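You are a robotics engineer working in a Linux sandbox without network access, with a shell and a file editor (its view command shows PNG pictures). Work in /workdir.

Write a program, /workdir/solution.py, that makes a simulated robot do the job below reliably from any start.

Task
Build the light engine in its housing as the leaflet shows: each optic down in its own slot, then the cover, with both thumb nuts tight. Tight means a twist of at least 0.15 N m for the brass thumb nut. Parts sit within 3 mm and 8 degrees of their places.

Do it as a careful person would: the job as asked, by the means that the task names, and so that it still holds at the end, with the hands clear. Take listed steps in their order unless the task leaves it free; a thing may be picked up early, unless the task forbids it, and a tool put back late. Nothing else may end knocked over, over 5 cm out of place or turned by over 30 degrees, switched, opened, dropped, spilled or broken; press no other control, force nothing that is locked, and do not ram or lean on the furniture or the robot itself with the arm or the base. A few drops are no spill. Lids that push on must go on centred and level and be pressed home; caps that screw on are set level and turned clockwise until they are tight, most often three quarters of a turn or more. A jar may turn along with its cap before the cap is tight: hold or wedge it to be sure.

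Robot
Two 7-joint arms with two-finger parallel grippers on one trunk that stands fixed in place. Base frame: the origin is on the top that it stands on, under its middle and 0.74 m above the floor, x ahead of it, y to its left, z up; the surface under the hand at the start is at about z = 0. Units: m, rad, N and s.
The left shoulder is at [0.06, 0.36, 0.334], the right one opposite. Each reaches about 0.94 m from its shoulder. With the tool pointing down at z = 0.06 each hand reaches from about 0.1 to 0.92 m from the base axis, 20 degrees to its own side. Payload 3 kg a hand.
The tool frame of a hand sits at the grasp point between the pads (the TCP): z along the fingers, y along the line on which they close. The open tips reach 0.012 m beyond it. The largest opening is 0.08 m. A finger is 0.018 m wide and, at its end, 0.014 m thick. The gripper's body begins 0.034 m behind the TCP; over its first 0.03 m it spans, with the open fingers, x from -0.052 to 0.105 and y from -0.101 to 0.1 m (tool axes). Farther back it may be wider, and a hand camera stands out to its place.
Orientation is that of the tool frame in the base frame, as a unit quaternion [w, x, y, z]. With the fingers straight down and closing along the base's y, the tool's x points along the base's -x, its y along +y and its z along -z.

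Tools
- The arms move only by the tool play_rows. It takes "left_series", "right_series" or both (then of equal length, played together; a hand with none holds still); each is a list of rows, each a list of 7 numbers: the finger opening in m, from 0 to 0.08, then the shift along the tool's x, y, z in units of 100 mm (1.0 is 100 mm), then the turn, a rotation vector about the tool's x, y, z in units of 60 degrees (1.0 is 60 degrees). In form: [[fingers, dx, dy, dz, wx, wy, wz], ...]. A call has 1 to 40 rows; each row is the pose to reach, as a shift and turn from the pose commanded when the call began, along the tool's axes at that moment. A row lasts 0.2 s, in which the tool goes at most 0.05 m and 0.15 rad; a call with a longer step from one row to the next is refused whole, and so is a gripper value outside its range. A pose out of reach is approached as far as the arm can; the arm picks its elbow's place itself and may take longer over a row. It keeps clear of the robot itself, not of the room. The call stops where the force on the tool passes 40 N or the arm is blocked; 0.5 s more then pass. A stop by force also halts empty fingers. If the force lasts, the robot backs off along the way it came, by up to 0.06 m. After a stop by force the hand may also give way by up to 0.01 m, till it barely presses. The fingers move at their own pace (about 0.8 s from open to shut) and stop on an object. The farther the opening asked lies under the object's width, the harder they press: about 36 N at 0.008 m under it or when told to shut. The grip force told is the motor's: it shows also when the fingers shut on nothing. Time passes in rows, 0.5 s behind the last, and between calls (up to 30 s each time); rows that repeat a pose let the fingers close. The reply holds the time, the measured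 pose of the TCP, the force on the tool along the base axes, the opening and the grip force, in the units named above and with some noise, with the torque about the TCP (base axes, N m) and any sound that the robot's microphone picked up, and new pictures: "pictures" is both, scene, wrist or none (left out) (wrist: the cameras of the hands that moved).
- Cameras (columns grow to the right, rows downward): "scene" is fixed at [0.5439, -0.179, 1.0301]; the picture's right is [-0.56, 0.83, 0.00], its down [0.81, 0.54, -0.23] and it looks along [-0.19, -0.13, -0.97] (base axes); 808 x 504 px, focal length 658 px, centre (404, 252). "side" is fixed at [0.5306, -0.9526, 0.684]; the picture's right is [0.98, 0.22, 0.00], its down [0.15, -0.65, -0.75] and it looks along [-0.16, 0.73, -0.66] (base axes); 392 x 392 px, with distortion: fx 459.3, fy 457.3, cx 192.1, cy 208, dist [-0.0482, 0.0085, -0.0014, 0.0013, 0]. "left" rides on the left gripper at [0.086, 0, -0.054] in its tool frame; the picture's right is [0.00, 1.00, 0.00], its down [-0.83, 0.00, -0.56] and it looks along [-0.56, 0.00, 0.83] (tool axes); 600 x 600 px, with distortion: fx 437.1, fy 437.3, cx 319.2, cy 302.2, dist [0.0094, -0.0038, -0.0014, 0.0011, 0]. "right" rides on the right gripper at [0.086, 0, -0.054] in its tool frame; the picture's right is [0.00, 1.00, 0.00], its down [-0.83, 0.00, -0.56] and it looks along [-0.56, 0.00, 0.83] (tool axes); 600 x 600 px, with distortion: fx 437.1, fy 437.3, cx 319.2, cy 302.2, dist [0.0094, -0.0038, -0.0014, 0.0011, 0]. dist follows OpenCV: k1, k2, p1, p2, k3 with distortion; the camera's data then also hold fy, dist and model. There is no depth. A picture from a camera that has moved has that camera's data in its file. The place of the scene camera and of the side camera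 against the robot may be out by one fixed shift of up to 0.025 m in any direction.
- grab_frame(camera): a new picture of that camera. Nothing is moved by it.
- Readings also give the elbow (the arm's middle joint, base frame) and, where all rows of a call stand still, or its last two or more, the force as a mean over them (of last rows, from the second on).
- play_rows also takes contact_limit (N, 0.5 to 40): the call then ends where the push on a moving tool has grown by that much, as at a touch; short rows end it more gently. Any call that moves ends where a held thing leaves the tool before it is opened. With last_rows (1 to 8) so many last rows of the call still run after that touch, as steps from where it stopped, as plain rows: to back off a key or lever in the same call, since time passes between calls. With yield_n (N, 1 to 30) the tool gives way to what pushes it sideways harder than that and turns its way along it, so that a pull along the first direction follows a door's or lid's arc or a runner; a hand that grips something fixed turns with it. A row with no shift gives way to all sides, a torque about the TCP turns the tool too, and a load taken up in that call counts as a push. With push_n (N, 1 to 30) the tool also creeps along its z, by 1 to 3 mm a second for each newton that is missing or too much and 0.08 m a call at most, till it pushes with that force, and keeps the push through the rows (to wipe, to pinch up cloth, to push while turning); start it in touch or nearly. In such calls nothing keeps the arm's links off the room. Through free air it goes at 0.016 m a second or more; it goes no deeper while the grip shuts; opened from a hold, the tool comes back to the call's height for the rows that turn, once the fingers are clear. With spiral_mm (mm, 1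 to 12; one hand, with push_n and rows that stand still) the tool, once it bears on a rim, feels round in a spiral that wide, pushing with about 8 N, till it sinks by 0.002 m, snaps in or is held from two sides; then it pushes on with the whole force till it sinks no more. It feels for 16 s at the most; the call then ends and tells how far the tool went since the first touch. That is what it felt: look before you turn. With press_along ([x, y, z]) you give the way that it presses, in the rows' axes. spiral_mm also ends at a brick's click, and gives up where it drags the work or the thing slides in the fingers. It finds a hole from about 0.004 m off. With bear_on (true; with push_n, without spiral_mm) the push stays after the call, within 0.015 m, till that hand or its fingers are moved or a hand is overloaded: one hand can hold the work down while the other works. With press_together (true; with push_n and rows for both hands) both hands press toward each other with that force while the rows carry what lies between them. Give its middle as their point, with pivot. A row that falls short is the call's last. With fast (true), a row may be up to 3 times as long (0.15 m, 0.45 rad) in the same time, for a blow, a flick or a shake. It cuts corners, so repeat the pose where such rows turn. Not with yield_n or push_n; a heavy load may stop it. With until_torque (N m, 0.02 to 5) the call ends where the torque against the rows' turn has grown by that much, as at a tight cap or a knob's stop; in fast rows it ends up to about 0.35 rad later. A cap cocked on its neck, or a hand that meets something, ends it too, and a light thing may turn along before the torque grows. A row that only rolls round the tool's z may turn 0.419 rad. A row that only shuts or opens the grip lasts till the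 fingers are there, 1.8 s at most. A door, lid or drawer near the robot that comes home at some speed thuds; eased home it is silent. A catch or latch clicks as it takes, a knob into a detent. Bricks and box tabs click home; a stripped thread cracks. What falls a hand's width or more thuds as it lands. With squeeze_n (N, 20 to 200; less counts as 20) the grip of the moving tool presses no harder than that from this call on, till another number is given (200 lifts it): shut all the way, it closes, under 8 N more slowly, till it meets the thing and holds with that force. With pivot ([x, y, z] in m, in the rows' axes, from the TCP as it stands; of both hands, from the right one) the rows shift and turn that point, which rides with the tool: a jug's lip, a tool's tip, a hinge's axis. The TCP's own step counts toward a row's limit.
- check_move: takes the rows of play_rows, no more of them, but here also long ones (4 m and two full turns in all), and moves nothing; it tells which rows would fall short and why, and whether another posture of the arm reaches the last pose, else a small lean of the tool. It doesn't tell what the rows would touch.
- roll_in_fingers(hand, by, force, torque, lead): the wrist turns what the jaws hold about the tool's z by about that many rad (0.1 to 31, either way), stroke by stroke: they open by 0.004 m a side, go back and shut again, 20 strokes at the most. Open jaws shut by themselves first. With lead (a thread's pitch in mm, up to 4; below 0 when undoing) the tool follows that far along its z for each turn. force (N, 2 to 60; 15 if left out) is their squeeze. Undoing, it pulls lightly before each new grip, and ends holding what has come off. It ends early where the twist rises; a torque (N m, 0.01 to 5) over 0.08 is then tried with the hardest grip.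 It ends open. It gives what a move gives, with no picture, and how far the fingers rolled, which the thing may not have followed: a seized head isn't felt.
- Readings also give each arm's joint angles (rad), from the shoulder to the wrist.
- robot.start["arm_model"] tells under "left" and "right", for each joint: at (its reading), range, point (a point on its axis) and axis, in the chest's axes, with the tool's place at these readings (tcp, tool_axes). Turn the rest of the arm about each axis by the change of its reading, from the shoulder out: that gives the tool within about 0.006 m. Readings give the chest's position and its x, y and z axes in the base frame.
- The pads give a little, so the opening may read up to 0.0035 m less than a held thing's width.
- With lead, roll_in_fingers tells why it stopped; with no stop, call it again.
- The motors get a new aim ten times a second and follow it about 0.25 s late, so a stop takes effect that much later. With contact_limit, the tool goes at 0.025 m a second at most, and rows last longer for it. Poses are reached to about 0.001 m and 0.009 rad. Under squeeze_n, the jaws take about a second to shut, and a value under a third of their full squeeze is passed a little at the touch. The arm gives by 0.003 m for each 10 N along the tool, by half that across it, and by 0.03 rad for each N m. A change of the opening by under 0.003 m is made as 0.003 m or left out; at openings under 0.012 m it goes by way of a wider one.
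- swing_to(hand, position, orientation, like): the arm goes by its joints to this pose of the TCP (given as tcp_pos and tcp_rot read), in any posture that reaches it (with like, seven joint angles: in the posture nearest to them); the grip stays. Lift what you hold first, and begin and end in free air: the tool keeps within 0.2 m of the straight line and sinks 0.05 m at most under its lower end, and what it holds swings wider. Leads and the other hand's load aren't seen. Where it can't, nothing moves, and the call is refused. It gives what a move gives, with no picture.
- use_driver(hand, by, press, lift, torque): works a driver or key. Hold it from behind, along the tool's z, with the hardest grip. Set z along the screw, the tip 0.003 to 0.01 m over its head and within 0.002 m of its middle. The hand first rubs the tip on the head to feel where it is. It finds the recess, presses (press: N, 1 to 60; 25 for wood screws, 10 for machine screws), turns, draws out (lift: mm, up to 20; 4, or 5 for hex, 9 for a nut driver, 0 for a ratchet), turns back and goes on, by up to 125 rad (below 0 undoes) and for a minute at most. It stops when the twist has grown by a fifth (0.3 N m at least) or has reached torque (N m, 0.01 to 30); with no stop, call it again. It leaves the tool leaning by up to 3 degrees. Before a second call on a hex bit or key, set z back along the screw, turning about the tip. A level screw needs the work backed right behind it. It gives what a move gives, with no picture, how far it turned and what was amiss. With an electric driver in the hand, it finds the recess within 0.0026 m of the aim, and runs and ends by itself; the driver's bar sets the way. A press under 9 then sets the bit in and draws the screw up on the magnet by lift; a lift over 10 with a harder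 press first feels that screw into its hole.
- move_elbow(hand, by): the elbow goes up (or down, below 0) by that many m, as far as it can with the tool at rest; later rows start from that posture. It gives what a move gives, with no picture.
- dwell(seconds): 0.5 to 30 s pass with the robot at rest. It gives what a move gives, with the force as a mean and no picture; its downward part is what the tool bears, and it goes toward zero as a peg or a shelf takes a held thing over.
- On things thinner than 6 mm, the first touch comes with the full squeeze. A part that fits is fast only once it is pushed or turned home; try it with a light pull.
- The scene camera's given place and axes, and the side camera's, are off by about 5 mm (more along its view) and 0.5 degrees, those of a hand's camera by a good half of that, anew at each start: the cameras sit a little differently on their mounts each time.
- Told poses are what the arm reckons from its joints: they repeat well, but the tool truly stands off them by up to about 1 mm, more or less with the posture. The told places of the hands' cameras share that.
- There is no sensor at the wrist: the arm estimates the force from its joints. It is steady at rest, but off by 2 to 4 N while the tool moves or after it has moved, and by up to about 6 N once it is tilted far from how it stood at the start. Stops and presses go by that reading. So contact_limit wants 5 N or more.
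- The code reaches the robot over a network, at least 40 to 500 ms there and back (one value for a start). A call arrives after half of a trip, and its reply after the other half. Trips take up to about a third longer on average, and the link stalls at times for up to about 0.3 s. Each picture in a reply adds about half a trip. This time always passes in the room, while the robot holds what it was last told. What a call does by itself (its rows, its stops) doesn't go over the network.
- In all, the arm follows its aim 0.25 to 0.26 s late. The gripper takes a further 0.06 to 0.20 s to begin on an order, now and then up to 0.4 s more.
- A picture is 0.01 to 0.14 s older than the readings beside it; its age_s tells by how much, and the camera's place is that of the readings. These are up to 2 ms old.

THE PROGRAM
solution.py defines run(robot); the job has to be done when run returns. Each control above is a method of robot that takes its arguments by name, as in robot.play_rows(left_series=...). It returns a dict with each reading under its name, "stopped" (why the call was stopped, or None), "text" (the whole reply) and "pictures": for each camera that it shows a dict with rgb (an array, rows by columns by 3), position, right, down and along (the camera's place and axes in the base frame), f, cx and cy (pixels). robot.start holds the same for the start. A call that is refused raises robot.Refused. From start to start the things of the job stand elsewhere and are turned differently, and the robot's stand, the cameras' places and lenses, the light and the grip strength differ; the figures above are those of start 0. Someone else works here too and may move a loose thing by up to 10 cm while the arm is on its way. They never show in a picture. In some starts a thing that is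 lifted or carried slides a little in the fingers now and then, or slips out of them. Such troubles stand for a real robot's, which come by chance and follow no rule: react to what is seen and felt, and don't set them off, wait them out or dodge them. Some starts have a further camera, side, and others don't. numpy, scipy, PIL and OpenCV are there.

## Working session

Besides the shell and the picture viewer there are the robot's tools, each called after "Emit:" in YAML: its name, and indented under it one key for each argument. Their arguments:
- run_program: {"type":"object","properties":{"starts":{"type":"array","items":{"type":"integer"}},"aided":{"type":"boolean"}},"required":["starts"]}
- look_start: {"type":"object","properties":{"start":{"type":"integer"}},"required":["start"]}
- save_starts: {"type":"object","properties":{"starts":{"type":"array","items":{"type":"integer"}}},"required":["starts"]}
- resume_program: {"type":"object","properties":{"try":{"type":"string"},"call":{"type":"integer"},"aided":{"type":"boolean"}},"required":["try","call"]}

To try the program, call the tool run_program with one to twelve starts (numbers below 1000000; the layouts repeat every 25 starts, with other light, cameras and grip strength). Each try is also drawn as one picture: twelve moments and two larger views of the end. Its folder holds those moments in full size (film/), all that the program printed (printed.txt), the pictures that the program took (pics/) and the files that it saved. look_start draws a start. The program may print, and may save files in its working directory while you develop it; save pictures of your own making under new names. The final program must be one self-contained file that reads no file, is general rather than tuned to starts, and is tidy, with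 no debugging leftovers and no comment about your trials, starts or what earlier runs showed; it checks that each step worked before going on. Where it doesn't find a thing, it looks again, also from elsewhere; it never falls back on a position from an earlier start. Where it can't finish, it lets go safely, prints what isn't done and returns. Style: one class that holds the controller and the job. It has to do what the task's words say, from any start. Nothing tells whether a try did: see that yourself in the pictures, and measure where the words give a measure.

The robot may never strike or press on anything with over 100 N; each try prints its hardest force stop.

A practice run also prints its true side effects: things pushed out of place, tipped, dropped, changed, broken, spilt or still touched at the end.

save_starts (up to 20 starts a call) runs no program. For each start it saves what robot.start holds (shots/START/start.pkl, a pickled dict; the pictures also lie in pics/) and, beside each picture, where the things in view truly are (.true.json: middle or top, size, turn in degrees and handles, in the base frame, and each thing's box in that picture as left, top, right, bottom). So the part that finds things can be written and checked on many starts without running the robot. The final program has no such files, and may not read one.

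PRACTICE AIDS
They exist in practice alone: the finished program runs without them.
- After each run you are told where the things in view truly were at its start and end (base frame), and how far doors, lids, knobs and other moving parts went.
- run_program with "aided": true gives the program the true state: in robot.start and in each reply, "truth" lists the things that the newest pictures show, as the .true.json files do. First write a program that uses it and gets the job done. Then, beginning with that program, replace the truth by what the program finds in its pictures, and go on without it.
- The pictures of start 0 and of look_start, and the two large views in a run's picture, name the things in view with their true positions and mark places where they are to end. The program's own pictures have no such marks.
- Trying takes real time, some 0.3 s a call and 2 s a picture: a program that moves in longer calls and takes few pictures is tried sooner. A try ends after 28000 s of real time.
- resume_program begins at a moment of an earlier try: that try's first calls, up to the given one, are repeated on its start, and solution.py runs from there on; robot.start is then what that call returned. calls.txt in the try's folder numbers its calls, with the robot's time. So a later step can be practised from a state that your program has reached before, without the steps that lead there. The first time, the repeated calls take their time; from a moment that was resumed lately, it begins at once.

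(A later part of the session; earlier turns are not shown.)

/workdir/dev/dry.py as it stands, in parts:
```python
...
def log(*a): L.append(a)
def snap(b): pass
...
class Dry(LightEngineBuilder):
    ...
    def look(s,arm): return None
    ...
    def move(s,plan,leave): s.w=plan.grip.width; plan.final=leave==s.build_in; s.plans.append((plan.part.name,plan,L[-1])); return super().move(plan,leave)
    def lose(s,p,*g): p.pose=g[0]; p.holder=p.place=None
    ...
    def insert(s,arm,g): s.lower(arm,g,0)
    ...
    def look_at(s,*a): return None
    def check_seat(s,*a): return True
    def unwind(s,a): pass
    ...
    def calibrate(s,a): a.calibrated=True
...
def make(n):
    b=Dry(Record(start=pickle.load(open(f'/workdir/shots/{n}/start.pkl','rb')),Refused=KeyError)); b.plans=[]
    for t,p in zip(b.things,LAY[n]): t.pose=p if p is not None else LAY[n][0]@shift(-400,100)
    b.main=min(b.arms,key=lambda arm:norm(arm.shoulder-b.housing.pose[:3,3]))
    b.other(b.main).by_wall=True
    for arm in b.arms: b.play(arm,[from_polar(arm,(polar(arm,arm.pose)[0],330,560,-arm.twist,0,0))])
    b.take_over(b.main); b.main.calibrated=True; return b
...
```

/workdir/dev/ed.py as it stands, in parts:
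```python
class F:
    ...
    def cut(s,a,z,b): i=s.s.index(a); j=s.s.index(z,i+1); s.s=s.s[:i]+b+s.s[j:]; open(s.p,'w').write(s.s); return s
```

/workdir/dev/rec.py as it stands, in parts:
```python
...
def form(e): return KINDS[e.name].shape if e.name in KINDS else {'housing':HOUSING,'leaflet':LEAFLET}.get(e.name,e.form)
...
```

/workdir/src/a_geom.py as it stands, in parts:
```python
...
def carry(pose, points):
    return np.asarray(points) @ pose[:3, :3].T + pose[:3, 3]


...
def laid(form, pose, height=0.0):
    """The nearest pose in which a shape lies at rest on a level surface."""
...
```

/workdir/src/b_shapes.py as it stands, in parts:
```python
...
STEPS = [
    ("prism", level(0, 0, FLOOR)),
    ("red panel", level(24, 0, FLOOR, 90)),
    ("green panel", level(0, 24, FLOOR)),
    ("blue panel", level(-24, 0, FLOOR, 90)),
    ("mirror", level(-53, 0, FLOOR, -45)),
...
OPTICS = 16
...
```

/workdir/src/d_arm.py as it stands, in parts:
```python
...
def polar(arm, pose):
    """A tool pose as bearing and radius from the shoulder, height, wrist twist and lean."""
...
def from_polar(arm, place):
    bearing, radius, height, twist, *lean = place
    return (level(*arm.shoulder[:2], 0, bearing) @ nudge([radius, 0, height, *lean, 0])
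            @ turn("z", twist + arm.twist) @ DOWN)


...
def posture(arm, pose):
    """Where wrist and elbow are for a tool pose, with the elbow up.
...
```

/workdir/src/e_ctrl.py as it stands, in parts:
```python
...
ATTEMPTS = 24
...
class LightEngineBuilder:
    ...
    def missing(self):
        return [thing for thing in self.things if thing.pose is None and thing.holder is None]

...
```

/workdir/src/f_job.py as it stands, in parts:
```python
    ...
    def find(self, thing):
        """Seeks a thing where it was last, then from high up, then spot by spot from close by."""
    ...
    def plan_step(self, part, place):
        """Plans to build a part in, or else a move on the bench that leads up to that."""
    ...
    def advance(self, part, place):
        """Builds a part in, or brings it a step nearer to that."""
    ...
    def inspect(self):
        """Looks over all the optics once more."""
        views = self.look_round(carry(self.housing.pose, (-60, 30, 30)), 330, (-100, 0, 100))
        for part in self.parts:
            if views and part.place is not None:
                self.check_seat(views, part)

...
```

```bash
cd /workdir && cat src/d_arm.py
```

```text
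# ---------------------------------------------------------------- arms

STAND_OFF, LIFT, SLIDE, PAD = 45.0, 34.0, 14.0, 9.0


def polar(arm, pose):
    """A tool pose as bearing and radius from the shoulder, height, wrist twist and lean."""
    x, y = pose[:2, 3] - arm.shoulder[:2]
    bearing = np.degrees(np.arctan2(y, x))
    local = turn("z", -bearing) @ pose @ DOWN
    lean = unit(np.array([-local[1, 2], local[0, 2], 0])) * slant(local)
    twist = (yaw_of(nudge([0, 0, 0, *-lean]) @ local) - arm.twist + 180) % 360 - 180
    return np.array([bearing, np.hypot(x, y), pose[2, 3], twist, *lean[:2]])


def from_polar(arm, place):
    bearing, radius, height, twist, *lean = place
    return (level(*arm.shoulder[:2], 0, bearing) @ nudge([radius, 0, height, *lean, 0])
            @ turn("z", twist + arm.twist) @ DOWN)


def arc(arm, start, goal):
    """Poses between two polar places, two for each row of a move."""
    change = goal - start
    length = norm([np.radians(change[0]) * max(start[1], goal[1]), *change[1:3]])
    leaning = np.radians(norm(start[4:]) + norm(goal[4:]))
    spin = abs(change[0] + change[3]) + norm(change[4:]) + abs(change[0]) * leaning
    count = 2 * int(np.ceil(max(length / 44, spin / 8)))
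    return [from_polar(arm, start + change * (index + 1) / count) for index in range(count)]


def posture(arm, pose):
    """Where wrist and elbow are for a tool pose, with the elbow up.

    The strain is 0 for a pose in easy reach and rises to 1 where a joint is at its end. For an
    arm by the wall it also rises where the elbow would swing out: folded up, or with the wrist
    about to flip.
    """
    axis = pose[:3, 2]
    top = pose[:3, 3] - 207 * axis
    ahead = forearm = unit((top - arm.shoulder) * (1, 1, 0))
    for _ in range(3):
        heading = forearm + .7 * ahead
        offset = unit(heading - (heading @ axis) * axis)
        wrist = top - 88 * offset
        stretch, along = norm(wrist - arm.shoulder), unit(wrist - arm.shoulder)
        up = unit((0, 0, 1) - along[2] * along)
        run = min((327 ** 2 - 393 ** 2 + stretch ** 2) / (2 * stretch), 327)
        rise = np.sqrt(max(327 ** 2 - run ** 2, 0))
        dip = np.arctan2(rise, stretch - run) + np.radians(12)
        forearm = np.cos(dip) * along - np.sin(dip) * up
    bend = np.degrees(np.arctan2(forearm @ offset, forearm @ axis))
    across = unit(forearm - (forearm @ axis) * axis) if arm.by_wall else offset
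    twist = np.degrees(np.arctan2(-across @ pose[:3, 1], -across @ pose[:3, 0]))
    flipped = np.cross(axis, offset) @ np.cross((0, 0, 1), ahead)
    strain = max(0, (236 - stretch) / 18, (stretch - 660) / 45, (-15 - bend) / 15, 2 * flipped,
                 (abs((twist - arm.twist + 180) % 360 - 180) - 125) / 30, 3 * (.8 - across @ offset),
                 arm.by_wall * (290 - min(stretch, norm(pose[:2, 3] - arm.shoulder[:2]))) / 18)
    return Record(wrist=wrist, elbow=arm.shoulder + run * along + rise * up, strain=strain)


def unrolled(joints):
    """Joint angles for much the same posture without a roll of the upper arm."""
    first, second, roll, *others = joints
    return [first + roll, float(second * np.cos(roll)), 0.0, *others]


def wrist_turn(arm, joint):
    """The turn about the tool's z that brings an arm's last joint to an angle."""
    return np.degrees(arm.joints[6] - joint) * arm.wrist_sense


def strain(arm, *poses):
    return max(posture(arm, pose).strain for pose in poses)


def limb(start, end, radius):
    along = unit(end - start)
    across = unit(np.cross(along, (.01, .02, 1)))
    frame = shift(*(start + end) / 2)
    frame[:3, :3] = np.transpose([along, across, np.cross(along, across)])
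    return frame[None], np.array([[norm(end - start) / 2 + .7 * radius, radius, radius]])


def link_boxes(arm, pose, elbow=None):
    """The links of an arm; unless it is given, the elbow is taken to be up."""
    joints = posture(arm, pose)
    elbow = joints.elbow if elbow is None else elbow
    return joined([limb(*carry(pose, [(0, 0, -165), (0, 0, -250)]), 65),
                   limb(joints.wrist, elbow, 75), limb(elbow, arm.shoulder, 75)])


def arm_boxes(arm, pose, gap, elbow):
    return joined([boxes_of(hand_shape(gap), pose), link_boxes(arm, pose, elbow)])


def effort(arm, tool, width, gap_at, leeway=0.0):
    """How awkward it is for an arm to take or leave something of a width at a pose."""
    worst = strain(arm, tool, tool @ shift(z=-STAND_OFF), shift(z=LIFT) @ tool)
    if worst >= 1:
        return np.inf
    free = leeway + min(gap_at(tool @ shift(z=-back), width + 6) for back in (0, 20))
    return 20 * worst + 25 / free if free > .9 and leeway + gap_at(tool, width) > .4 else np.inf


def route(arm, start, goal, gap_at):
    """A free way that rises, swings round the shoulder and sinks to the goal.

    Low ways that rise and sink straight are tried first, then ever wider detours.
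    """
    limits = [(end, gap_at(end) - 1) for end in (start, goal)]
    strained = max(1, strain(arm, start) + .2)

    def free(pose, margin):
        needed = min(gap + .2 * norm((pose - end)[:2, 3]) + .1 * angle(pose, end) for end, gap in limits)
        return strain(arm, pose) < strained and gap_at(pose) >= min(needed, margin)

    def passable(here, there, margin):
        poses = arc(arm, here, there)[::-1]
        return all(free(pose, margin) for first in (0, 2, 1, 3) for pose in poses[first::4])

    ends = np.array([polar(arm, start), polar(arm, goal)])
    dice, reached = np.random.default_rng(0), ([], [])
    for scatter, height in product(np.arange(0, 1.2, .1) ** .5, (0, 100, 125, 160, 220, 320, 440)):
        margin = 10 - 5 * scatter
        tops = ends + scatter * (dice.standard_normal((2, 6)) * (9, 70, 0, 0, 0, 0)
                                 + dice.uniform(0, .5, (2, 6)) * (ends[::-1] - ends))
        tops[:, 2] = np.maximum(ends[:, 2], height)
        for side, top in enumerate(tops):
            if not passable(ends[side], top, margin):
                continue
            reached[side].append(top)
            for other in sorted(reached[1 - side][::-1], key=lambda place: abs(place[2] - top[2]))[:3]:
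                if passable(top, other, margin):
                    stops = [ends[0], *((other, top) if side else (top, other)), ends[1]]
                    legs = [arc(arm, *pair) for pair in zip(stops, stops[1:])]
                    return [pose for leg in legs for pose in leg[1::2] + leg[-1:]] or [goal]
    return None


def around(pose, margin):
    """One-pose legs a little to each side of a pose."""
    return [[shift(*margin * np.array([x, y, -.5])) @ pose] for x, y in ((1, 0), (0, 1), (-1, 0), (0, -1))]


def camera_pose(target, heading, tilt, range_):
    """The tool pose that puts the target in the middle of the hand's picture."""
    return level(*target, heading) @ DOWN @ turn("y", tilt) @ inv(
        shift(*carry(HAND_CAMERA, (0, 0, range_))))


def above_table(tool, gap):
    return slant(tool @ DOWN) < 66 and lowest(*boxes_of(hand_shape(gap), tool)) > .9


def clear_of(form, pose, tool, gap):
    return clearance(boxes_of(hand_shape(gap + 2), tool), boxes_of(form, pose)) > .9


@lru_cache(maxsize=None)
def firm_grips(name):
    """The tool poses, in an upright part's frame, that hold it well enough to build it in."""
    kind, grips = KINDS[name], []
    for hold, sign, tilt in product(kind.pinches, (1, -1), (0,) if name == "nut" else range(-30, 31, 15)):
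        yaw = np.degrees(np.arctan2(-sign * hold.axis[0], sign * hold.axis[1]))
        for rise in range(5):
            tool = level(*hold.point, yaw) @ shift(z=rise) @ DOWN @ turn("y", tilt)
            if name == "nut" or clear_of(kind.shape, np.eye(4), tool, hold.width):
                cost = hold.cost + abs(tilt) / 2
                grips.append(Record(pose=tool, width=hold.width, least=hold.width, cost=cost))
                break
    return grips


def face_pairs(form, pose):
    """Opposite faces of a shape's solids that the pads can meet, squarely or held level."""
    yaws = range(0, 1 if form.period else 90, 15)
    for yaw, (piece, core), axis in product(yaws, zip(form.solids, form.cores), range(3)):
        like = pose @ turn("z", yaw)
        frame, half = like @ piece.frame, core.copy()
        if axis < 2 and core[0] < piece.half[0]:
            half[axis], half[1 - axis] = piece.half[axis], .01
        normal = frame[:3, axis]
        if piece.half.min() > 1.5 and half[axis] < 36 and abs(normal[2]) < .7:
            aslant = half[axis] > 8 and .06 < abs(normal[2]) < .42
            for closing in (normal, unit(normal * (1, 1, 0))) if aslant else (normal,):
                yield Record(pose=like, middle=frame[:3, 3], spans=(frame[:3, :3] * half).T,
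                             axis=axis, closing=closing)


def bites(faces, tool, shifts):
    """For each shift of a tool pose, how far the lesser of the pads reaches onto its face."""
    pad, edges = tool[:3, [0, 2]].T * PAD, np.delete(faces.spans, faces.axis, axis=0)
    sides = np.vstack([pad, edges])
    ways = unit(np.cross(sides, faces.closing)).T
    reach = np.abs(sides @ ways).sum(axis=0) - np.abs(faces.spans[faces.axis] @ ways)
    return np.min(reach - np.abs((carry(tool, (0, 0, 12 - PAD)) + shifts - faces.middle) @ ways), axis=-1)


def loose_grips(form, pose):
    """The tool poses, in a shape's frame, that catch enough of it as it lies to shift it."""
    grips, heights = [], np.arange(45, -10, -.25)
    for faces, tilt in product(face_pairs(form, pose), (0, 15, -15, 28, -28, 43, -43, 50, -50, 60, -60)):
        up = unit((0, 0, 1) - faces.closing * faces.closing[2])
        side, tool = np.cross(up, faces.closing), shift(*faces.middle)
        tool[:3, :3] = np.transpose([side, faces.closing, -up])
        tool = tool @ turn("y", tilt)
        least = 2 * norm(faces.spans[faces.axis])
        width = np.ceil(2 * np.abs(faces.spans @ faces.closing).sum() - .1)
        unease = slant(tool @ DOWN) / 2 + abs(width - least) + 5 * (least < 9)
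        for offset in np.arange(-7, 8) * (5 if form.period else 2.5):
            shifts = offset * side + heights[:, None] * up
            reached = bites(faces, tool, shifts)
            for bite in (3.7, 6, 11):
                moved = shift(*shifts[np.argmax(reached >= bite)]) @ tool
                if reached.max() >= bite and clear_of(form, faces.pose, moved, width):
                    lever = norm((carry(moved, (0, 0, PAD)) - carry(pose, form.middle))[:2])
                    cost = (60 + 2 * lever) / bite + unease
                    grips += [Record(pose=inv(pose) @ way, width=width, least=least, cost=cost)
                              for way in (moved, moved @ turn("z", 180)) if above_table(way, width + 6)]
    return sorted(grips, key=lambda grip: grip.cost)


def rough_grips(form, pose):
    """The tool poses, in a shape's frame, that close round whatever sticks up; it may turn in them."""
    points = np.concatenate([carry(frame, LATTICE * half) for frame, half in zip(*boxes_of(form, pose))])
    for yaw, tilt, offset in product(range(0, 360, 15), (0, 25, -25), range(-16, 17, 8)):
        tool = level(*carry(pose, form.middle), yaw) @ DOWN @ turn("y", tilt) @ shift(x=offset)
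        slab = carry(inv(tool), points)
        slab = slab[np.abs(slab[:, 0]) < PAD + 1]
        for bite in (6, 10, 15) if len(slab) and np.ptp(slab[:, 0]) > PAD else ():
            caught = slab[slab[:, 2] < slab[:, 2].min() + bite + 1]
            low, high = caught[:, 1].min(), caught[:, 1].max()
            skew = caught[caught[:, 1] < low + 1].mean(axis=0) - caught[caught[:, 1] > high - 1].mean(axis=0)
            moved = tool @ shift(0, (low + high) / 2, slab[:, 2].min() + bite - 12)
            width = np.ceil(high - low + 2)
            if width < 72 and above_table(moved, width + 6) and clear_of(form, pose, moved, width):
                yield Record(pose=inv(pose) @ moved, width=width, least=4,
                             cost=30 + 120 / bite + 2 * norm(skew[::2]) + abs(offset) + abs(tilt) / 2)


def likes_of(part, pose):
    """The poses in which a part looks the same as in the given one."""
    return [pose @ turn("z", yaw) for yaw in range(0, 360, part.form.period or 30)]


def sits_at(part, pose, place):
    """Tells whether a part in a pose is as good as at a place."""
    off = norm(carry(pose, part.form.middle) - carry(place, part.form.middle))
    if not part.form.period:
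        return off < 2.5 and slant(inv(place) @ pose) < 6
    return off < 2.5 and min(angle(pose, like) for like in likes_of(part, place)) < 6
```

```bash
cd /workdir && cat dev/x11.py; echo ------; cat dev/dry.py; echo ------; cat dev/dry2.sh dev/dry4.sh; grep -ln "do_step" dev/*.py; cat dev/ed.py
```

```text
# go on with the job from a snapshot
def DEV_MAIN(b):
    fresh = [dict(vars(a)) for a in b.arms]
    restore(b, BLOB)
    for a, f in zip(b.arms, fresh):
        for k in ("wrist_middle", "wrist_sense"): setattr(a, k, f[k])
        a.by_wall = a is not b.main
        if not hasattr(a, "housing"): a.housing = b.housing.pose
    for t in b.parts:
        if t.place is not None: t.place = next(p for n, p in STEPS if np.allclose(p, t.place))
        if t.holder is not None: t.holder = t.home
    b.survey = b.inspect = lambda: None
    b.build()
------
# kinematic dry run of the planner on the saved layouts
import sys,glob,pickle,time,os
os.environ['OMP_NUM_THREADS']='1'
L=[]
def log(*a): L.append(a)
def snap(b): pass
class _N: t=0
exec(''.join(l for f in sorted(glob.glob('/workdir/src/[a-z]_*.py')) for l in open(f)))
np.set_printoptions(precision=1,suppress=True,linewidth=170)
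def ps(T):
    e=Rotation.from_matrix(T[:3,:3]).as_euler('xyz',degrees=True); return '[%.0f %.0f %.0f | %.0f %.0f %.0f]'%(*T[:3,3],*e)
class Dry(LightEngineBuilder):
    rows=0
    def play(s,arm,poses,**k):
        arm.pose=poses[-1]; arm.elbow=posture(arm,arm.pose).elbow; arm.opening=arm.gap or s.w; s.rows+=len(poses)+4; return True
    def in_reach(s,arm,*a): return all(a)
    def look(s,arm): return None
    def approach(s,plan): plan.arm.gap=80.; s.play(plan.arm,plan.way)
    def move(s,plan,leave): s.w=plan.grip.width; plan.final=leave==s.build_in; s.plans.append((plan.part.name,plan,L[-1])); return super().move(plan,leave)
    def lose(s,p,*g): p.pose=g[0]; p.holder=p.place=None
    def sight_place(s,arm,g): return g
    def insert(s,arm,g): s.lower(arm,g,0)
    def tighten(s,*a): return True
    def look_at(s,*a): return None
    def check_seat(s,*a): return True
    def unwind(s,a): pass
    def swing(s,*a): pass
    def calibrate(s,a): a.calibrated=True
LAY=pickle.load(open('/workdir/dev/layouts.pkl','rb'))
def make(n):
    b=Dry(Record(start=pickle.load(open(f'/workdir/shots/{n}/start.pkl','rb')),Refused=KeyError)); b.plans=[]
    for t,p in zip(b.things,LAY[n]): t.pose=p if p is not None else LAY[n][0]@shift(-400,100)
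    b.main=min(b.arms,key=lambda arm:norm(arm.shoulder-b.housing.pose[:3,3]))
    b.other(b.main).by_wall=True
    for arm in b.arms: b.play(arm,[from_polar(arm,(polar(arm,arm.pose)[0],330,560,-arm.twist,0,0))])
    b.take_over(b.main); b.main.calibrated=True; return b
if __name__=='__main__':
    sel=[STEPS[int(i)] for i in sys.argv[2].split(',')] if len(sys.argv)>2 else STEPS
    for n in eval(sys.argv[1]):
        b=make(n); t=time.time(); out=[]
        for step in STEPS:
            name,place=step; part=next(p for p in b.parts if p.name==name and p.place is None); k=len(b.plans)
            if any(step is x for x in sel):
                try:
                    for _ in range(6):
                        if part.place is None: b.advance(part,place)
                    if part.place is None: raise RuntimeError('loop')
                except RuntimeError as e: out.append('FAIL:'+name)
            if part.place is None: part.place=place; part.holder=None; part.pose=b.housing.pose@place; b.active.load=None
            for nm,pl,lg in b.plans[k:]:
                if not pl.final or lg[3]>45 or pl.arm is not b.main: out.append('%s%s%s:%.0f'%(nm[:5],'' if pl.final else '>','' if pl.arm is b.main else '*',lg[3]))
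        print(n,'%.0fs'%(time.time()-t),*out,flush=True)
------
#!/bin/bash
cd /workdir; export OMP_NUM_THREADS=1 OPENBLAS_NUM_THREADS=1
timeout 560 python3 dev/dry.py "list($1)[0::2]" $2 > /tmp/a.txt 2>&1 &  timeout 560 python3 dev/dry.py "list($1)[1::2]" $2 > /tmp/b.txt 2>&1; wait; sort -n /tmp/a.txt /tmp/b.txt
#!/bin/bash
cd /workdir; export OMP_NUM_THREADS=1 OPENBLAS_NUM_THREADS=1
timeout 560 python3 dev/dry3.py "list($1)[0::2]" $2 > /tmp/a.txt 2>&1 &  timeout 560 python3 dev/dry3.py "list($1)[1::2]" $2 > /tmp/b.txt 2>&1; wait; sort -n /tmp/a.txt /tmp/b.txt
dev/x3.py
class F:
    def __init__(s,n): import glob; s.p=glob.glob(f'/workdir/src/{n}_*.py')[0] if len(n)==1 else '/workdir/'+n; s.s=open(s.p).read()
    def rep(s,a,b): assert s.s.count(a)==1,(s.s.count(a),a); s.s=s.s.replace(a,b); open(s.p,'w').write(s.s); return s
    def cut(s,a,z,b): i=s.s.index(a); j=s.s.index(z,i+1); s.s=s.s[:i]+b+s.s[j:]; open(s.p,'w').write(s.s); return s
```

```bash
cd /workdir && cat dev/hooks.py; cat dev/dry2.py dev/dry4.py; grep -n "STEPS\|OPTICS" src/b_shapes.py
```

```text
# ---- development hooks
import pickle as _pk, time as _tm, traceback as _tb
_REC = []; _N = Record(calls=0, pic=0, t=0.0, t0=_tm.process_time(), truth=None)
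_LOG = open("log.txt", "w")
def _f(a):
    if isinstance(a, (float, np.floating)): return "%.2f" % a
    if isinstance(a, np.ndarray): return ps(a) if a.shape == (4, 4) else "[" + " ".join("%.2f" % x for x in a.ravel()) + "]"
    return str(a)
def log(*a):
    _LOG.write("%d %s\n" % (_N.calls, " ".join(map(_f, a)))); _LOG.flush()
def ps(T):
    e = Rotation.from_matrix(T[:3, :3]).as_euler('xyz', degrees=True); return '[%.2f %.2f %.2f | %.2f %.2f %.2f]' % (*T[:3, 3], *e)
def _slim(v):
    return Record(**{k: x for k, x in vars(v).items() if k not in ("image", "mask")})
_fit0, _detect0, _view0 = fit, detect, LightEngineBuilder.view_of
def _name(form):
    for n, k in KINDS.items():
        if k.shape is form: return n
    return "housing" if form is HOUSING else "leaflet" if form is LEAFLET else "rack"
def fit(views, form, pose, slack, covered):
    r = _fit0(views, form, pose, slack, covered)
    _REC.append(Record(op="fit", call=views[-1].call if views else -1, name=_name(form), views=[_slim(v) for v in views], form=form if _name(form) == "rack" else None, pose=pose, slack=slack, covered=tuple(c.astype(np.float32) for c in covered), out=r.pose, support=r.support, count=r.count))
    return r
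def detect(view, form, centre, radius, covered, *a):
    r = _detect0(view, form, centre, radius, covered, *a)
    _REC.append(Record(op="detect", call=view.call, name=_name(form), views=[_slim(view)], form=form if _name(form) == "rack" else None, centre=centre, radius=radius, covered=tuple(c.astype(np.float32) for c in covered), args=a, out=r))
    return r
def _view(self, picture, arm=None):
    v = _view0(self, picture, arm); v.call = _N.calls; v.sum = int(v.image.astype(np.int64).sum()); v.tool = arm.pose if arm else None
    return v
LightEngineBuilder.view_of = _view
class _Spy:
    def __init__(s, r): s.r = r; s.start = r.start; s.Refused = r.Refused
    def __getattr__(s, n):
        def call(**k):
            _N.calls += 1
            try: r = getattr(s.r, n)(**k)
            except s.r.Refused as e:
                log("REFUSED", n, str(e)[:200]); raise
            if r.get("stopped"): log("STOP", "touch" if "as much as was asked" in r["stopped"] else r["stopped"])
            if n == "check_move" and "short" in r["text"]: log("short", r["text"][r["text"].find("("):][:120])
            if n == "roll_in_fingers": log("roll", r["fingers rolled"], r["strokes"], r.get("heard", ""), [l for l in r["text"].splitlines() if "leant" in l or "so far" in l])
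            elif n != "check_move" and n != "grab_frame" and not (n == "move_elbow" and "leant" not in r["text"]):
                x = {a: b for a, b in r.items() if a not in s.start and "mean" not in a and "so far" not in a and "allow" not in a and "stopped in" not in a}
                if x: log("extra", x)
            _N.t = r.get("time", _N.t); _N.truth = r.get("truth") or _N.truth
            return r
        return call
_SNAP = {}
def snap(b):
    forms = [t.form for t in b.things]
    for t in b.things: t.form = None
    _SNAP[_N.calls] = _pk.dumps({k: v for k, v in vars(b).items() if k not in ("robot", "failures", "beyond") and not callable(v)})
    for t, f in zip(b.things, forms): t.form = f
def restore(b, blob):
    import zlib, base64
    vars(b).update(_pk.loads(zlib.decompress(base64.b85decode(blob))))
    for t in b.things: t.form = KINDS[t.name].shape if t.name in KINDS else {"housing": HOUSING, "rack": RACK, "leaflet": LEAFLET}[t.name]
    b.note(b.robot.dwell(seconds=.5))
def run(robot):
    b = LightEngineBuilder(_Spy(robot))
    try: DEV_MAIN(b) if "DEV_MAIN" in globals() else b.build()
    except Exception: log("CRASH", _tb.format_exc()); print(_tb.format_exc().splitlines()[-1])
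    log("END sim", _N.t, "cpu", _tm.process_time() - _N.t0, "wall", getattr(_N, "wall", 0))
    _pk.dump(_SNAP, open("snap.pkl", "wb"))
    _pk.dump(_REC, open("rec.pkl", "wb"))
_found0 = LightEngineBuilder.put_found
def _found(self, part, pose):
    _found0(self, part, pose); m = carry(part.pose, part.form.middle)
    c = [(norm(1000 * np.array(t["centre"]) - m), t.get("tilt", 0)) for t in _N.truth or [] if part.name.split()[0] in t["name"] and "centre" in t]
    log("found", part.name, "slant %.0f" % slant(part.pose), carry(inv(self.housing.pose), m), "holder" * (part.holder is not None), "placed" * (part.place is not None), "truth %.1f %s" % min(c) if c else "")
LightEngineBuilder.put_found = _found
75:STEPS = [
96:OPTICS = 16
143:    for name, place in STEPS:cat: dev/dry2.py: No such file or directory
cat: dev/dry4.py: No such file or directory
```

```bash
cd /workdir && cat src/b_shapes.py; cat dev/dry3.py
```

```text
# ---------------------------------------------------------------- shapes

# Colours are ratios to the colour of the table.
BLACK, DARK, GREY, WHITE = (.22, .22, .22), (.4, .4, .4), (.85, .87, .85), (1.45, 1.45, 1.45)
SILVER, GLASS, CYAN = (1.3, 1.32, 1.28), (1.2, 1.3, 1.3), (1.25, 1.38, 1.4)
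BEIGE, BRASS = (1.2, 1.15, 1.05), (1.65, 1.3, .48)
RED, GREEN, BLUE = (1.25, .28, .28), (.28, .8, .36), (.25, .45, .95)
ORANGE, PINK = (1.1, .5, .25), (1.4, .65, .9)
YELLOW, PURPLE = (1.4, 1.15, .25), (.65, .35, 1.0)


def bold(colour):
    return np.ptp(colour) > .3


def solid(frame, half, points, colour, outline):
    """outline tells what shows of the solid's outline: None, all of it ("plain"),
    its long "sides", or the long sides of "bright" paint on a darker ground.
    """
    return Record(frame=frame, half=np.array(half, float), points=carry(frame, points),
                  colour=colour, outline=outline, round=len(points) > 24)


def block(xs, ys, zs, colour=GREY, outline=None, bevel=0.0, at=np.eye(4)):
    low, high = np.sort([xs, ys, zs]).T
    half = (high - low) / 2
    points = np.concatenate([CORNERS * (half - bevel * (1 - axis)) for axis in np.eye(3)])
    return solid(at @ shift(*(low + half)), half, np.unique(points, axis=0), colour, outline)


def drum(radius, zs, colour=GREY, outline=None, at=np.eye(4)):
    half = (zs[1] - zs[0]) / 2
    points = [(radius * np.cos(a), radius * np.sin(a), z)
              for a in np.radians(np.arange(0, 360, 10)) for z in (-half, half)]
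    return solid(at @ shift(z=zs[0] + half), (radius, radius, half), points, colour, outline)


def column(radius, zs, at=np.eye(4)):
    """An eight-sided stand-in for a round obstacle."""
    return [block(span(2 * radius), span(.83 * radius), zs, at=at @ turn("z", yaw))
            for yaw in (0, 45, 90, 135)]


def span(size):
    return -size / 2, size / 2


def shape(solids, period=360):
    """period is the turn about z after which the shape looks the same; 0 if it is round."""
    points = np.concatenate([s.points for s in solids])
    tint = max((s.colour for s in solids if s.outline == "plain"), key=np.ptp, default=GREY)
    return Record(solids=solids, period=period, points=points, tint=tint, bold=bold(tint),
                  middle=(points.min(axis=0) + points.max(axis=0)) / 2,
                  frames=np.array([s.frame for s in solids]),
                  halves=np.array([s.half for s in solids]),
                  cores=np.array([s.half * ((.7, .7, 1) if s.round else 1) for s in solids]))


# Flat optics: width, thickness and colour.
PLATES = {
    "red panel": (28, 6, RED), "green panel": (28, 6, GREEN), "blue panel": (28, 6, BLUE),
    "mirror": (42, 5, SILVER), "relay lens": (28, 6, ORANGE),
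    "pink splitter": (42, 5, PINK), "yellow splitter": (42, 5, YELLOW),
    "lens array": (36, 6, GLASS), "ultraviolet filter": (36, 5, PURPLE),
    "condenser": (36, 8, BLACK), "converter": (36, 8, BRASS),
}
FLOOR, GUIDE_TOP, POST_TOP, STUD_TOP = 12.0, 27.0, 50.5, 63.0
COVER_THICKNESS = 4.0
SURFACES = (0, COVER_THICKNESS, 8, FLOOR, GUIDE_TOP, POST_TOP + COVER_THICKNESS)
# A nut meets its thread at this height over the cover; it is held at NUT_PINCH over its foot.
THREAD_HEIGHT, THREAD_PITCH, NUT_PINCH = 4.8, .8, 16.5

# The leaflet's steps in order, each with its place in the housing. The housing's
# origin lies under the prism; x runs away from the lamp, y away from the objective.
STEPS = [
    ("prism", level(0, 0, FLOOR)),
    ("red panel", level(24, 0, FLOOR, 90)),
    ("green panel", level(0, 24, FLOOR)),
    ("blue panel", level(-24, 0, FLOOR, 90)),
    ("mirror", level(-53, 0, FLOOR, -45)),
    ("mirror", level(53, 0, FLOOR, 45)),
    ("mirror", level(53, 68, FLOOR, -45)),
    ("relay lens", level(53, 34, FLOOR)),
    ("pink splitter", level(0, 68, FLOOR, -45)),
    ("yellow splitter", level(-53, 68, FLOOR, -45)),
    ("lens array", level(-170, 68, FLOOR, 90)),
    ("lens array", level(-146, 68, FLOOR, 90)),
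    ("ultraviolet filter", level(-194, 68, FLOOR, 90)),
    ("condenser", level(-96, 68, FLOOR, 90)),
    ("converter", level(-122, 68, FLOOR, 90)),
    ("objective", level(0, -53, FLOOR)),
    ("cover", level(-62, 68, POST_TOP)),
    ("nut", level(-211, 68, POST_TOP + COVER_THICKNESS)),
    ("nut", level(87, 68, POST_TOP + COVER_THICKNESS)),
]
OPTICS = 16

# The rack has a holder made to measure for each flat optic.
RACK_ROWS = {
    -33: ("mirror", "green panel", "lens array", "pink splitter", "relay lens",
          "ultraviolet filter", "mirror"),
    33: ("condenser", "red panel", "yellow splitter", "lens array", "blue panel",
         "mirror", "converter"),
}
HOLDERS = [(name, level(x, 32 * (index - 3), 8))
           for x, row in RACK_ROWS.items() for index, name in enumerate(row)]


def guides(width, thickness, height, at, colour):
    return [block((side * (width / 2 - 3.7), side * (width / 2 + 3.3)), span(thickness + 6.6),
                  (0, height), colour, at=at) for side in (-1, 1)]


def plate_solids(name, at=np.eye(4)):
    width, thickness, colour = PLATES[name]
    if "panel" in name:
        windows = [block(span(19), (y, y), (11, 26), WHITE, "sides", at=at) for y in span(thickness + .2)]
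        return [block(span(width), span(thickness), (0, 37), WHITE, "plain", 1.3, at),
                block(span(18), span(4.6), (35, 51), colour, "plain", 1, at), *windows]
    # A mirror's narrow sides show their surroundings; the rims of its faces stand out better.
    rims = [block(span(width - 1.2), (y, y), (.6, 37.4), colour, "plain", at=at)
            for y in span(thickness + .2) if name == "mirror"]
    return [block(span(width), span(thickness), (0, 38), colour, "plain", .8, at), *rims]


def housing_shape():
    solids = [block((-232, 109), (37, 99), (0, 8), WHITE, bevel=1.2),
              block((-82, 82), (-75, 37), (0, 8), WHITE, bevel=1.2),
              block((-219, 96), (41, 95), (8, FLOOR), DARK),
              block((-79, 79), (-33, 41), (8, FLOOR), DARK),
              block((-26, 26), (-75, -33), (8, FLOOR), DARK, "plain", .5)]
    walls = [((-219, 96), (92, 95)), ((-219, -76), (41, 44)), ((76, 96), (41, 44)),
             ((-79, -76), (-33, 41)), ((76, 79), (-33, 41)),
             ((-79, -27), (-33, -30)), ((27, 79), (-33, -30))]
    solids += [block(xs, ys, (FLOOR, 22), BLACK) for xs, ys in walls]
    beams = [((-189, -176), (67, 69), WHITE), ((-164, -152), (67, 69), WHITE),
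             ((-140, -129), (67, 69), WHITE), ((-115, -103), (67, 69), WHITE),
             ((-89, -62), (67, 69), WHITE), ((-44, -9), (67, 69), YELLOW),
             ((9, 44), (67, 69), RED), ((-54, -52), (9, 59), BLUE), ((-1, 1), (30, 59), GREEN),
             ((52, 54), (9, 28), RED), ((52, 54), (40, 59), RED),
             ((-44, -30), (-1, 1), BLUE), ((30, 44), (-1, 1), RED)]
    solids += [block(xs, ys, (FLOOR + .1, FLOOR + .1), colour, "bright") for xs, ys, colour in beams]
    for name, place in STEPS:
        if name in PLATES:
            width, thickness, colour = PLATES[name]
            solids += guides(width, thickness, GUIDE_TOP - FLOOR, place, DARK)
            if colour is not BLACK:
                solids.append(block(span(width), span(thickness + 3), (.2, .2), colour, "bright", at=place))
        elif name == "nut":
            foot = shift(*place[:2, 3])
            solids += [drum(6.5, (FLOOR, POST_TOP), DARK, at=foot),
                       drum(2.5, (POST_TOP, STUD_TOP), SILVER, at=foot)]
    solids += guides(44, 5, 12, level(0, -25, FLOOR), DARK)
    solids += [block((8.3, 16.3), (8.3, 16.3), (FLOOR, 19), DARK, at=turn("z", yaw))
               for yaw in (0, 90, 180, 270)]
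    return shape(solids)


def rack_shape():
    solids = [block(span(128), span(224), (0, 8), BEIGE, "plain", 1.2)]
    for name, place in HOLDERS:
        solids += guides(*PLATES[name][:2], 9, place, BEIGE)
    return shape(solids)


@lru_cache(maxsize=256)
def hand_shape(gap):
    """The gripper in the tool frame: the fingers first, then its body and camera."""
    fingers = [block(span(width), (side * (gap / 2 + inner), side * (gap / 2 + outer)), zs)
               for side in (-1, 1)
               for width, inner, outer, zs in ((18, 0, 14.5, (-7, 12)), (19, 8, 20, (-15, -7)),
                                               (21, 10, 25, (-24, -15)), (21, 10, 27, (-36, -24)))]
    body = [block(span(42), span(202), (-50, -34)), block(span(50), span(206), (-125, -50)),
            block((-52, 0), span(38), (-88, -42)),
            block((-16, 16), span(34), (-24, 3), at=HAND_CAMERA),
            block((20, 92), span(14), (-100, -68))]
    return Record(frames=np.array([s.frame for s in fingers + body]),
                  halves=np.array([s.half for s in fingers + body]))


FINGER_BOXES = 8
CAMERA_TILT = 34.0
HAND_CAMERA = shift(86, 0, -54) @ turn("y", -CAMERA_TILT)
HOUSING, RACK = housing_shape(), rack_shape()
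EASEL = shift(z=6) @ turn("x", 57)
LEAFLET = shape([block(span(420), (0, 297), (-2, 0), outline="plain", at=EASEL)])
MAST = shape(column(50, (0, 50)) + column(46, (50, 88))
             + [block((-112, 76), span(58), (88, 110)),
                block(span(36), span(36), (0, 900), at=shift(z=105) @ turn("y", -13))])
OUT_OF_BOUNDS = shape([block(span(4000), (460, 900), (0, 1500))])
ARM_BASE = shape(column(76, (0, 60)) + column(68, (60, 240)) + column(120, (240, 400))
                 + [block((-155, 0), span(190), (0, 80)), block((0, 35), span(196), (0, 18))])


def pinch(point, axis, width, cost=0.0):
    """A firm hold on an upright part: the pads meet at the point, closing along the axis."""
    return Record(point=np.array(point, float), axis=np.array(axis, float), width=width, cost=cost)


def part_kinds():
    """For each kind of part its shape, its pinches and how deep it sinks into its place."""
    across, through = (1, 0, 0), (0, 1, 0)
    kinds = {}
    for name, (width, thickness, _) in PLATES.items():
        height, thickness = (50, 4.4) if "panel" in name else (30, thickness)
        pinches = [pinch((0, y, 29), across, width, abs(y)) for y in (0, -3, 3)]
        pinches += [pinch((x, 0, height), through, thickness, 12 + abs(x)) for x in (0, -3, 3)]
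        kinds[name] = Record(shape=shape(plate_solids(name), 180), pinches=pinches, depth=15)
    cross = [block(span(33), span(1), (34.1, 34.1), PINK, "sides", at=turn("z", yaw)) for yaw in (45, 135)]
    kinds["prism"] = Record(
        shape=shape([block(span(26), span(26), (0, 34), CYAN, "plain", .8), *cross], 90),
        pinches=[pinch((0, 0, 26), axis, 26) for axis in (across, through)], depth=7)
    barrel = shift(z=20) @ turn("x", -90)
    kinds["objective"] = Record(
        shape=shape([block(span(44), (25.5, 30.5), (0, 40), GREY, "plain", .8),
                     drum(13.25, (8.7, 25.5), BLACK, "sides", barrel),
                     drum(15, (-9, 8.7), BLACK, "sides", barrel),
                     drum(16, (-5.8, -4.2), SILVER, "plain", barrel),
                     drum(16.75, (-30, -9), DARK, "plain", barrel),
                     block(span(20), (-18, -10), (0, 7), BLACK, "plain", .8)]),
        pinches=[pinch((0, -15, 22), across, 33.5), pinch((0, 28, 32), across, 44, 10)], depth=12)
    ribs = [block(span(260), (side * 17, side * 19), (COVER_THICKNESS, 6.5), DARK) for side in (-1, 1)]
    kinds["cover"] = Record(
        shape=shape([block(span(316), span(46), (0, COVER_THICKNESS), DARK, "plain"),
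                     block(span(70), span(10), (COVER_THICKNESS, 18), DARK, "plain", 1.5), *ribs], 180),
        pinches=[pinch((x, 0, 19.5), through, 10, abs(x) / 2) for x in (0, -13, 13, -26, 26)], depth=12.5)
    turned = [drum(radius, zs, BRASS, "plain")
              for radius, *zs in ((7.2, 0, 2.2), (5.4, 2.2, 6), (11.1, 6, 16), (11.1, 16, 16.1))]
    kinds["nut"] = Record(
        shape=shape([*turned, *(drum(2.3, zs, BLACK, "plain") for zs in ((16.1, 16.2), (-.1, 0)))], 0),
        pinches=[pinch((0, 0, NUT_PINCH), turn("z", yaw)[:3, 0], 22) for yaw in range(0, 180, 30)], depth=3.7)
    return kinds


KINDS = part_kinds()
# Two lines across the top of the objective's ribbed ring: opposite its foot, and beside that.
RIB_LINES = [[(x, y, 20 + np.sqrt(16.75 ** 2 - x ** 2)) for x in np.arange(-6, 6.1, .5)] for y in (-14.5, -22)]

# planner on the recorded drop states
import sys; sys.path.insert(0,'/workdir/dev')
from dry import *
D=[(r,e) for r in (2,3,4,5) for e in pickle.load(open(f'/workdir/runs/020_start{r}/drops.pkl','rb'))]
def state(i):
    r,e=D[i]; S=pickle.loads(pickle.load(open(f'/workdir/runs/020_start{r}/snap.pkl','rb'))[e.call]); b=make(r)
    for t,o in zip(b.things,S['things']):
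        t.pose,t.holder=o.pose,o.holder
        if o.place is not None: t.place=next(p for n,p in STEPS if np.allclose(p,o.place))
    part=next(p for p in b.parts if p.name==e.name and p.place is None); T=pickle.load(open(f'/workdir/keep/h/good{i}.pkl','rb'))
    part.guesses=[e.last]; b.put_found(part,T); return b,part
if __name__=='__main__':
  for i in eval(sys.argv[1]):
    if not os.path.exists(f'/workdir/keep/h/good{i}.pkl'): continue
    b,part=state(i); t=time.time(); out=['%s s%.0f z%.0f:'%(part.name[:5],slant(part.pose),carry(part.pose,part.form.middle)[2])]
    try:
        for _ in range(9):
            if part.place is None: b.advance(part,next(p for n,p in b.undone() if n==part.name))
        if part.place is None: raise RuntimeError('loop')
    except RuntimeError as x: out.append('FAIL %s'%x)
    for nm,pl,lg in b.plans: out.append('%s%s%s:%.0f'%('' if pl.part is part else nm[:5],'in' if pl.final else '>%.0f(%.0f,%.0f,w%.0f)'%(slant(pl.goal),slant(pl.tool@DOWN),slant(pl.goal@pl.grip.pose@DOWN),pl.grip.width),'' if pl.arm is b.main else '*',lg[3]))
    print(i,'%.0fs'%(time.time()-t),*out,flush=True)
```

```bash
cd /workdir && cat > /tmp/e1.py <<'EOF'
import sys; sys.path.insert(0,'/workdir/dev')
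from ed import F
f=F('f')
f.cut('''    def advance(self, part, place):''','''    def inspect(self):''','''    def advance(self, part, place):
        """Builds a part in, or brings it a step nearer to that; gives the part that was moved."""
        self.unwind(self.active)
        plan, final = self.plan_step(part, place)
        arm = plan.arm
        if not arm.calibrated:
            self.calibrate(arm)
            return None
        self.failures.append(plan)
        self.move(plan, self.build_in if final else self.set_down)
        self.failures.pop()
        if not final:
            self.lose(plan.part, laid(plan.part.form, plan.goal))
            return plan.part
        part.place = place
        if part.name != "nut":
            twist, views = polar(arm, arm.pose)[3], [self.look(arm)]
            middle, range_ = carry(part.pose, part.form.middle), 140 + .7 * np.ptp(part.form.points)
            views += filter(None, [self.look_at(arm, middle, range_, 10, twist - np.copysign(70, twist))])
            self.check_seat(views, part)
        return part

    def undone(self, count=len(STEPS)):
        """Those of the first steps whose places are empty."""
        return [step for step in STEPS[:count] if all(part.place is not step[1] for part in self.parts)]

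    def do_step(self, index):
        """Works at a step till it is done, or till an earlier one that gave way to it can be made good."""
        name, place = STEPS[index]
        log("STEP", name)  #DEV
        self.failures, troubles = [], [f"the {name} was moved too often"]
        for _ in range(ATTEMPTS):
            try:
                snap(self)  #DEV
                spare = [part for part in self.parts if part.name == name and part.place is None]
                spare.sort(key=lambda part: (part.holder is not None, part.pose is None))
                for thing in self.missing():
                    wanted = thing.guesses or thing is self.rack or spare and thing is spare[0]
                    if wanted and thing.pose is None:
                        self.find(thing)
                if any(part.place is place for part in self.parts):
                    return
                if spare[0].pose is not None and spare[0].place is None:
                    if self.advance(spare[0], place) is spare[0] and self.undone(index):
                        return
            except (RuntimeError, self.robot.Refused) as setback:
                log("SETBACK", setback)  #DEV
                troubles.append(str(setback))
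                if troubles.count(troubles[-1]) > ATTEMPTS / 3:
                    break
        raise RuntimeError(troubles[-1])

    def work_through(self, count):
        """Does the first steps in their order, again where a part had to be taken out."""
        for _ in range(2 * count):
            if not self.undone(count):
                return
            self.do_step(min(index for index in range(count) if self.undone(index + 1)))
        raise RuntimeError("the parts keep getting in each other's way")

''')
f.cut('''            for step in STEPS[:OPTICS]:''','''        except (RuntimeError, LookupError''','''            self.work_through(OPTICS)
            self.inspect()
            self.work_through(len(STEPS))
''')
EOF
python3 /tmp/e1.py && python3 - <<'EOF'
import sys; sys.path.insert(0,'/workdir/dev')
from dry import *
b=make(0)
for arm in b.arms:
    for pl in ([0,450,100,0,0,0],[-28,350,63,73,-55,-29],[0,450,60,0,0,40],[0,450,60,0,0,-40],[0,450,60,0,0,-60],[0,450,60,0,40,0],[0,450,60,0,60,0],[0,350,60,0,0,60],[0,600,60,0,0,-60],[0,600,60,0,60,0]):
        p=from_polar(arm,np.array(pl,float)); print(arm.side,pl,round(posture(arm,p).strain,2), p[:3,2].round(2))
EOF
```

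```text
left [0, 450, 100, 0, 0, 0] 0 [ 0.  0. -1.]
left [-28, 350, 63, 73, -55, -29] 0.63 [-0.  -0.9 -0.5]
left [0, 450, 60, 0, 0, 40] 0 [-0.6  0.  -0.8]
left [0, 450, 60, 0, 0, -40] 5.4 [ 0.6  0.  -0.8]
left [0, 450, 60, 0, 0, -60] 2.0 [ 0.9  0.  -0.5]
left [0, 450, 60, 0, 40, 0] 0 [ 0.   0.6 -0.8]
left [0, 450, 60, 0, 60, 0] 0 [ 0.   0.9 -0.5]
left [0, 350, 60, 0, 0, 60] 0 [-0.9  0.  -0.5]
left [0, 600, 60, 0, 0, -60] 2.0 [ 0.9  0.  -0.5]
left [0, 600, 60, 0, 60, 0] 0 [ 0.   0.9 -0.5]
right [0, 450, 100, 0, 0, 0] 0 [ 0.  0. -1.]
right [-28, 350, 63, 73, -55, -29] 0 [-0.  -0.9 -0.5]
right [0, 450, 60, 0, 0, 40] 0 [-0.6  0.  -0.8]
right [0, 450, 60, 0, 0, -40] 2.38 [ 0.6  0.  -0.8]
right [0, 450, 60, 0, 0, -60] 2.0 [ 0.9  0.  -0.5]
right [0, 450, 60, 0, 40, 0] 0 [ 0.   0.6 -0.8]
right [0, 450, 60, 0, 60, 0] 0 [ 0.   0.9 -0.5]
right [0, 350, 60, 0, 0, 60] 0 [-0.9  0.  -0.5]
right [0, 600, 60, 0, 0, -60] 2.0 [ 0.9  0.  -0.5]
right [0, 600, 60, 0, 60, 0] 0 [ 0.   0.9 -0.5]
```

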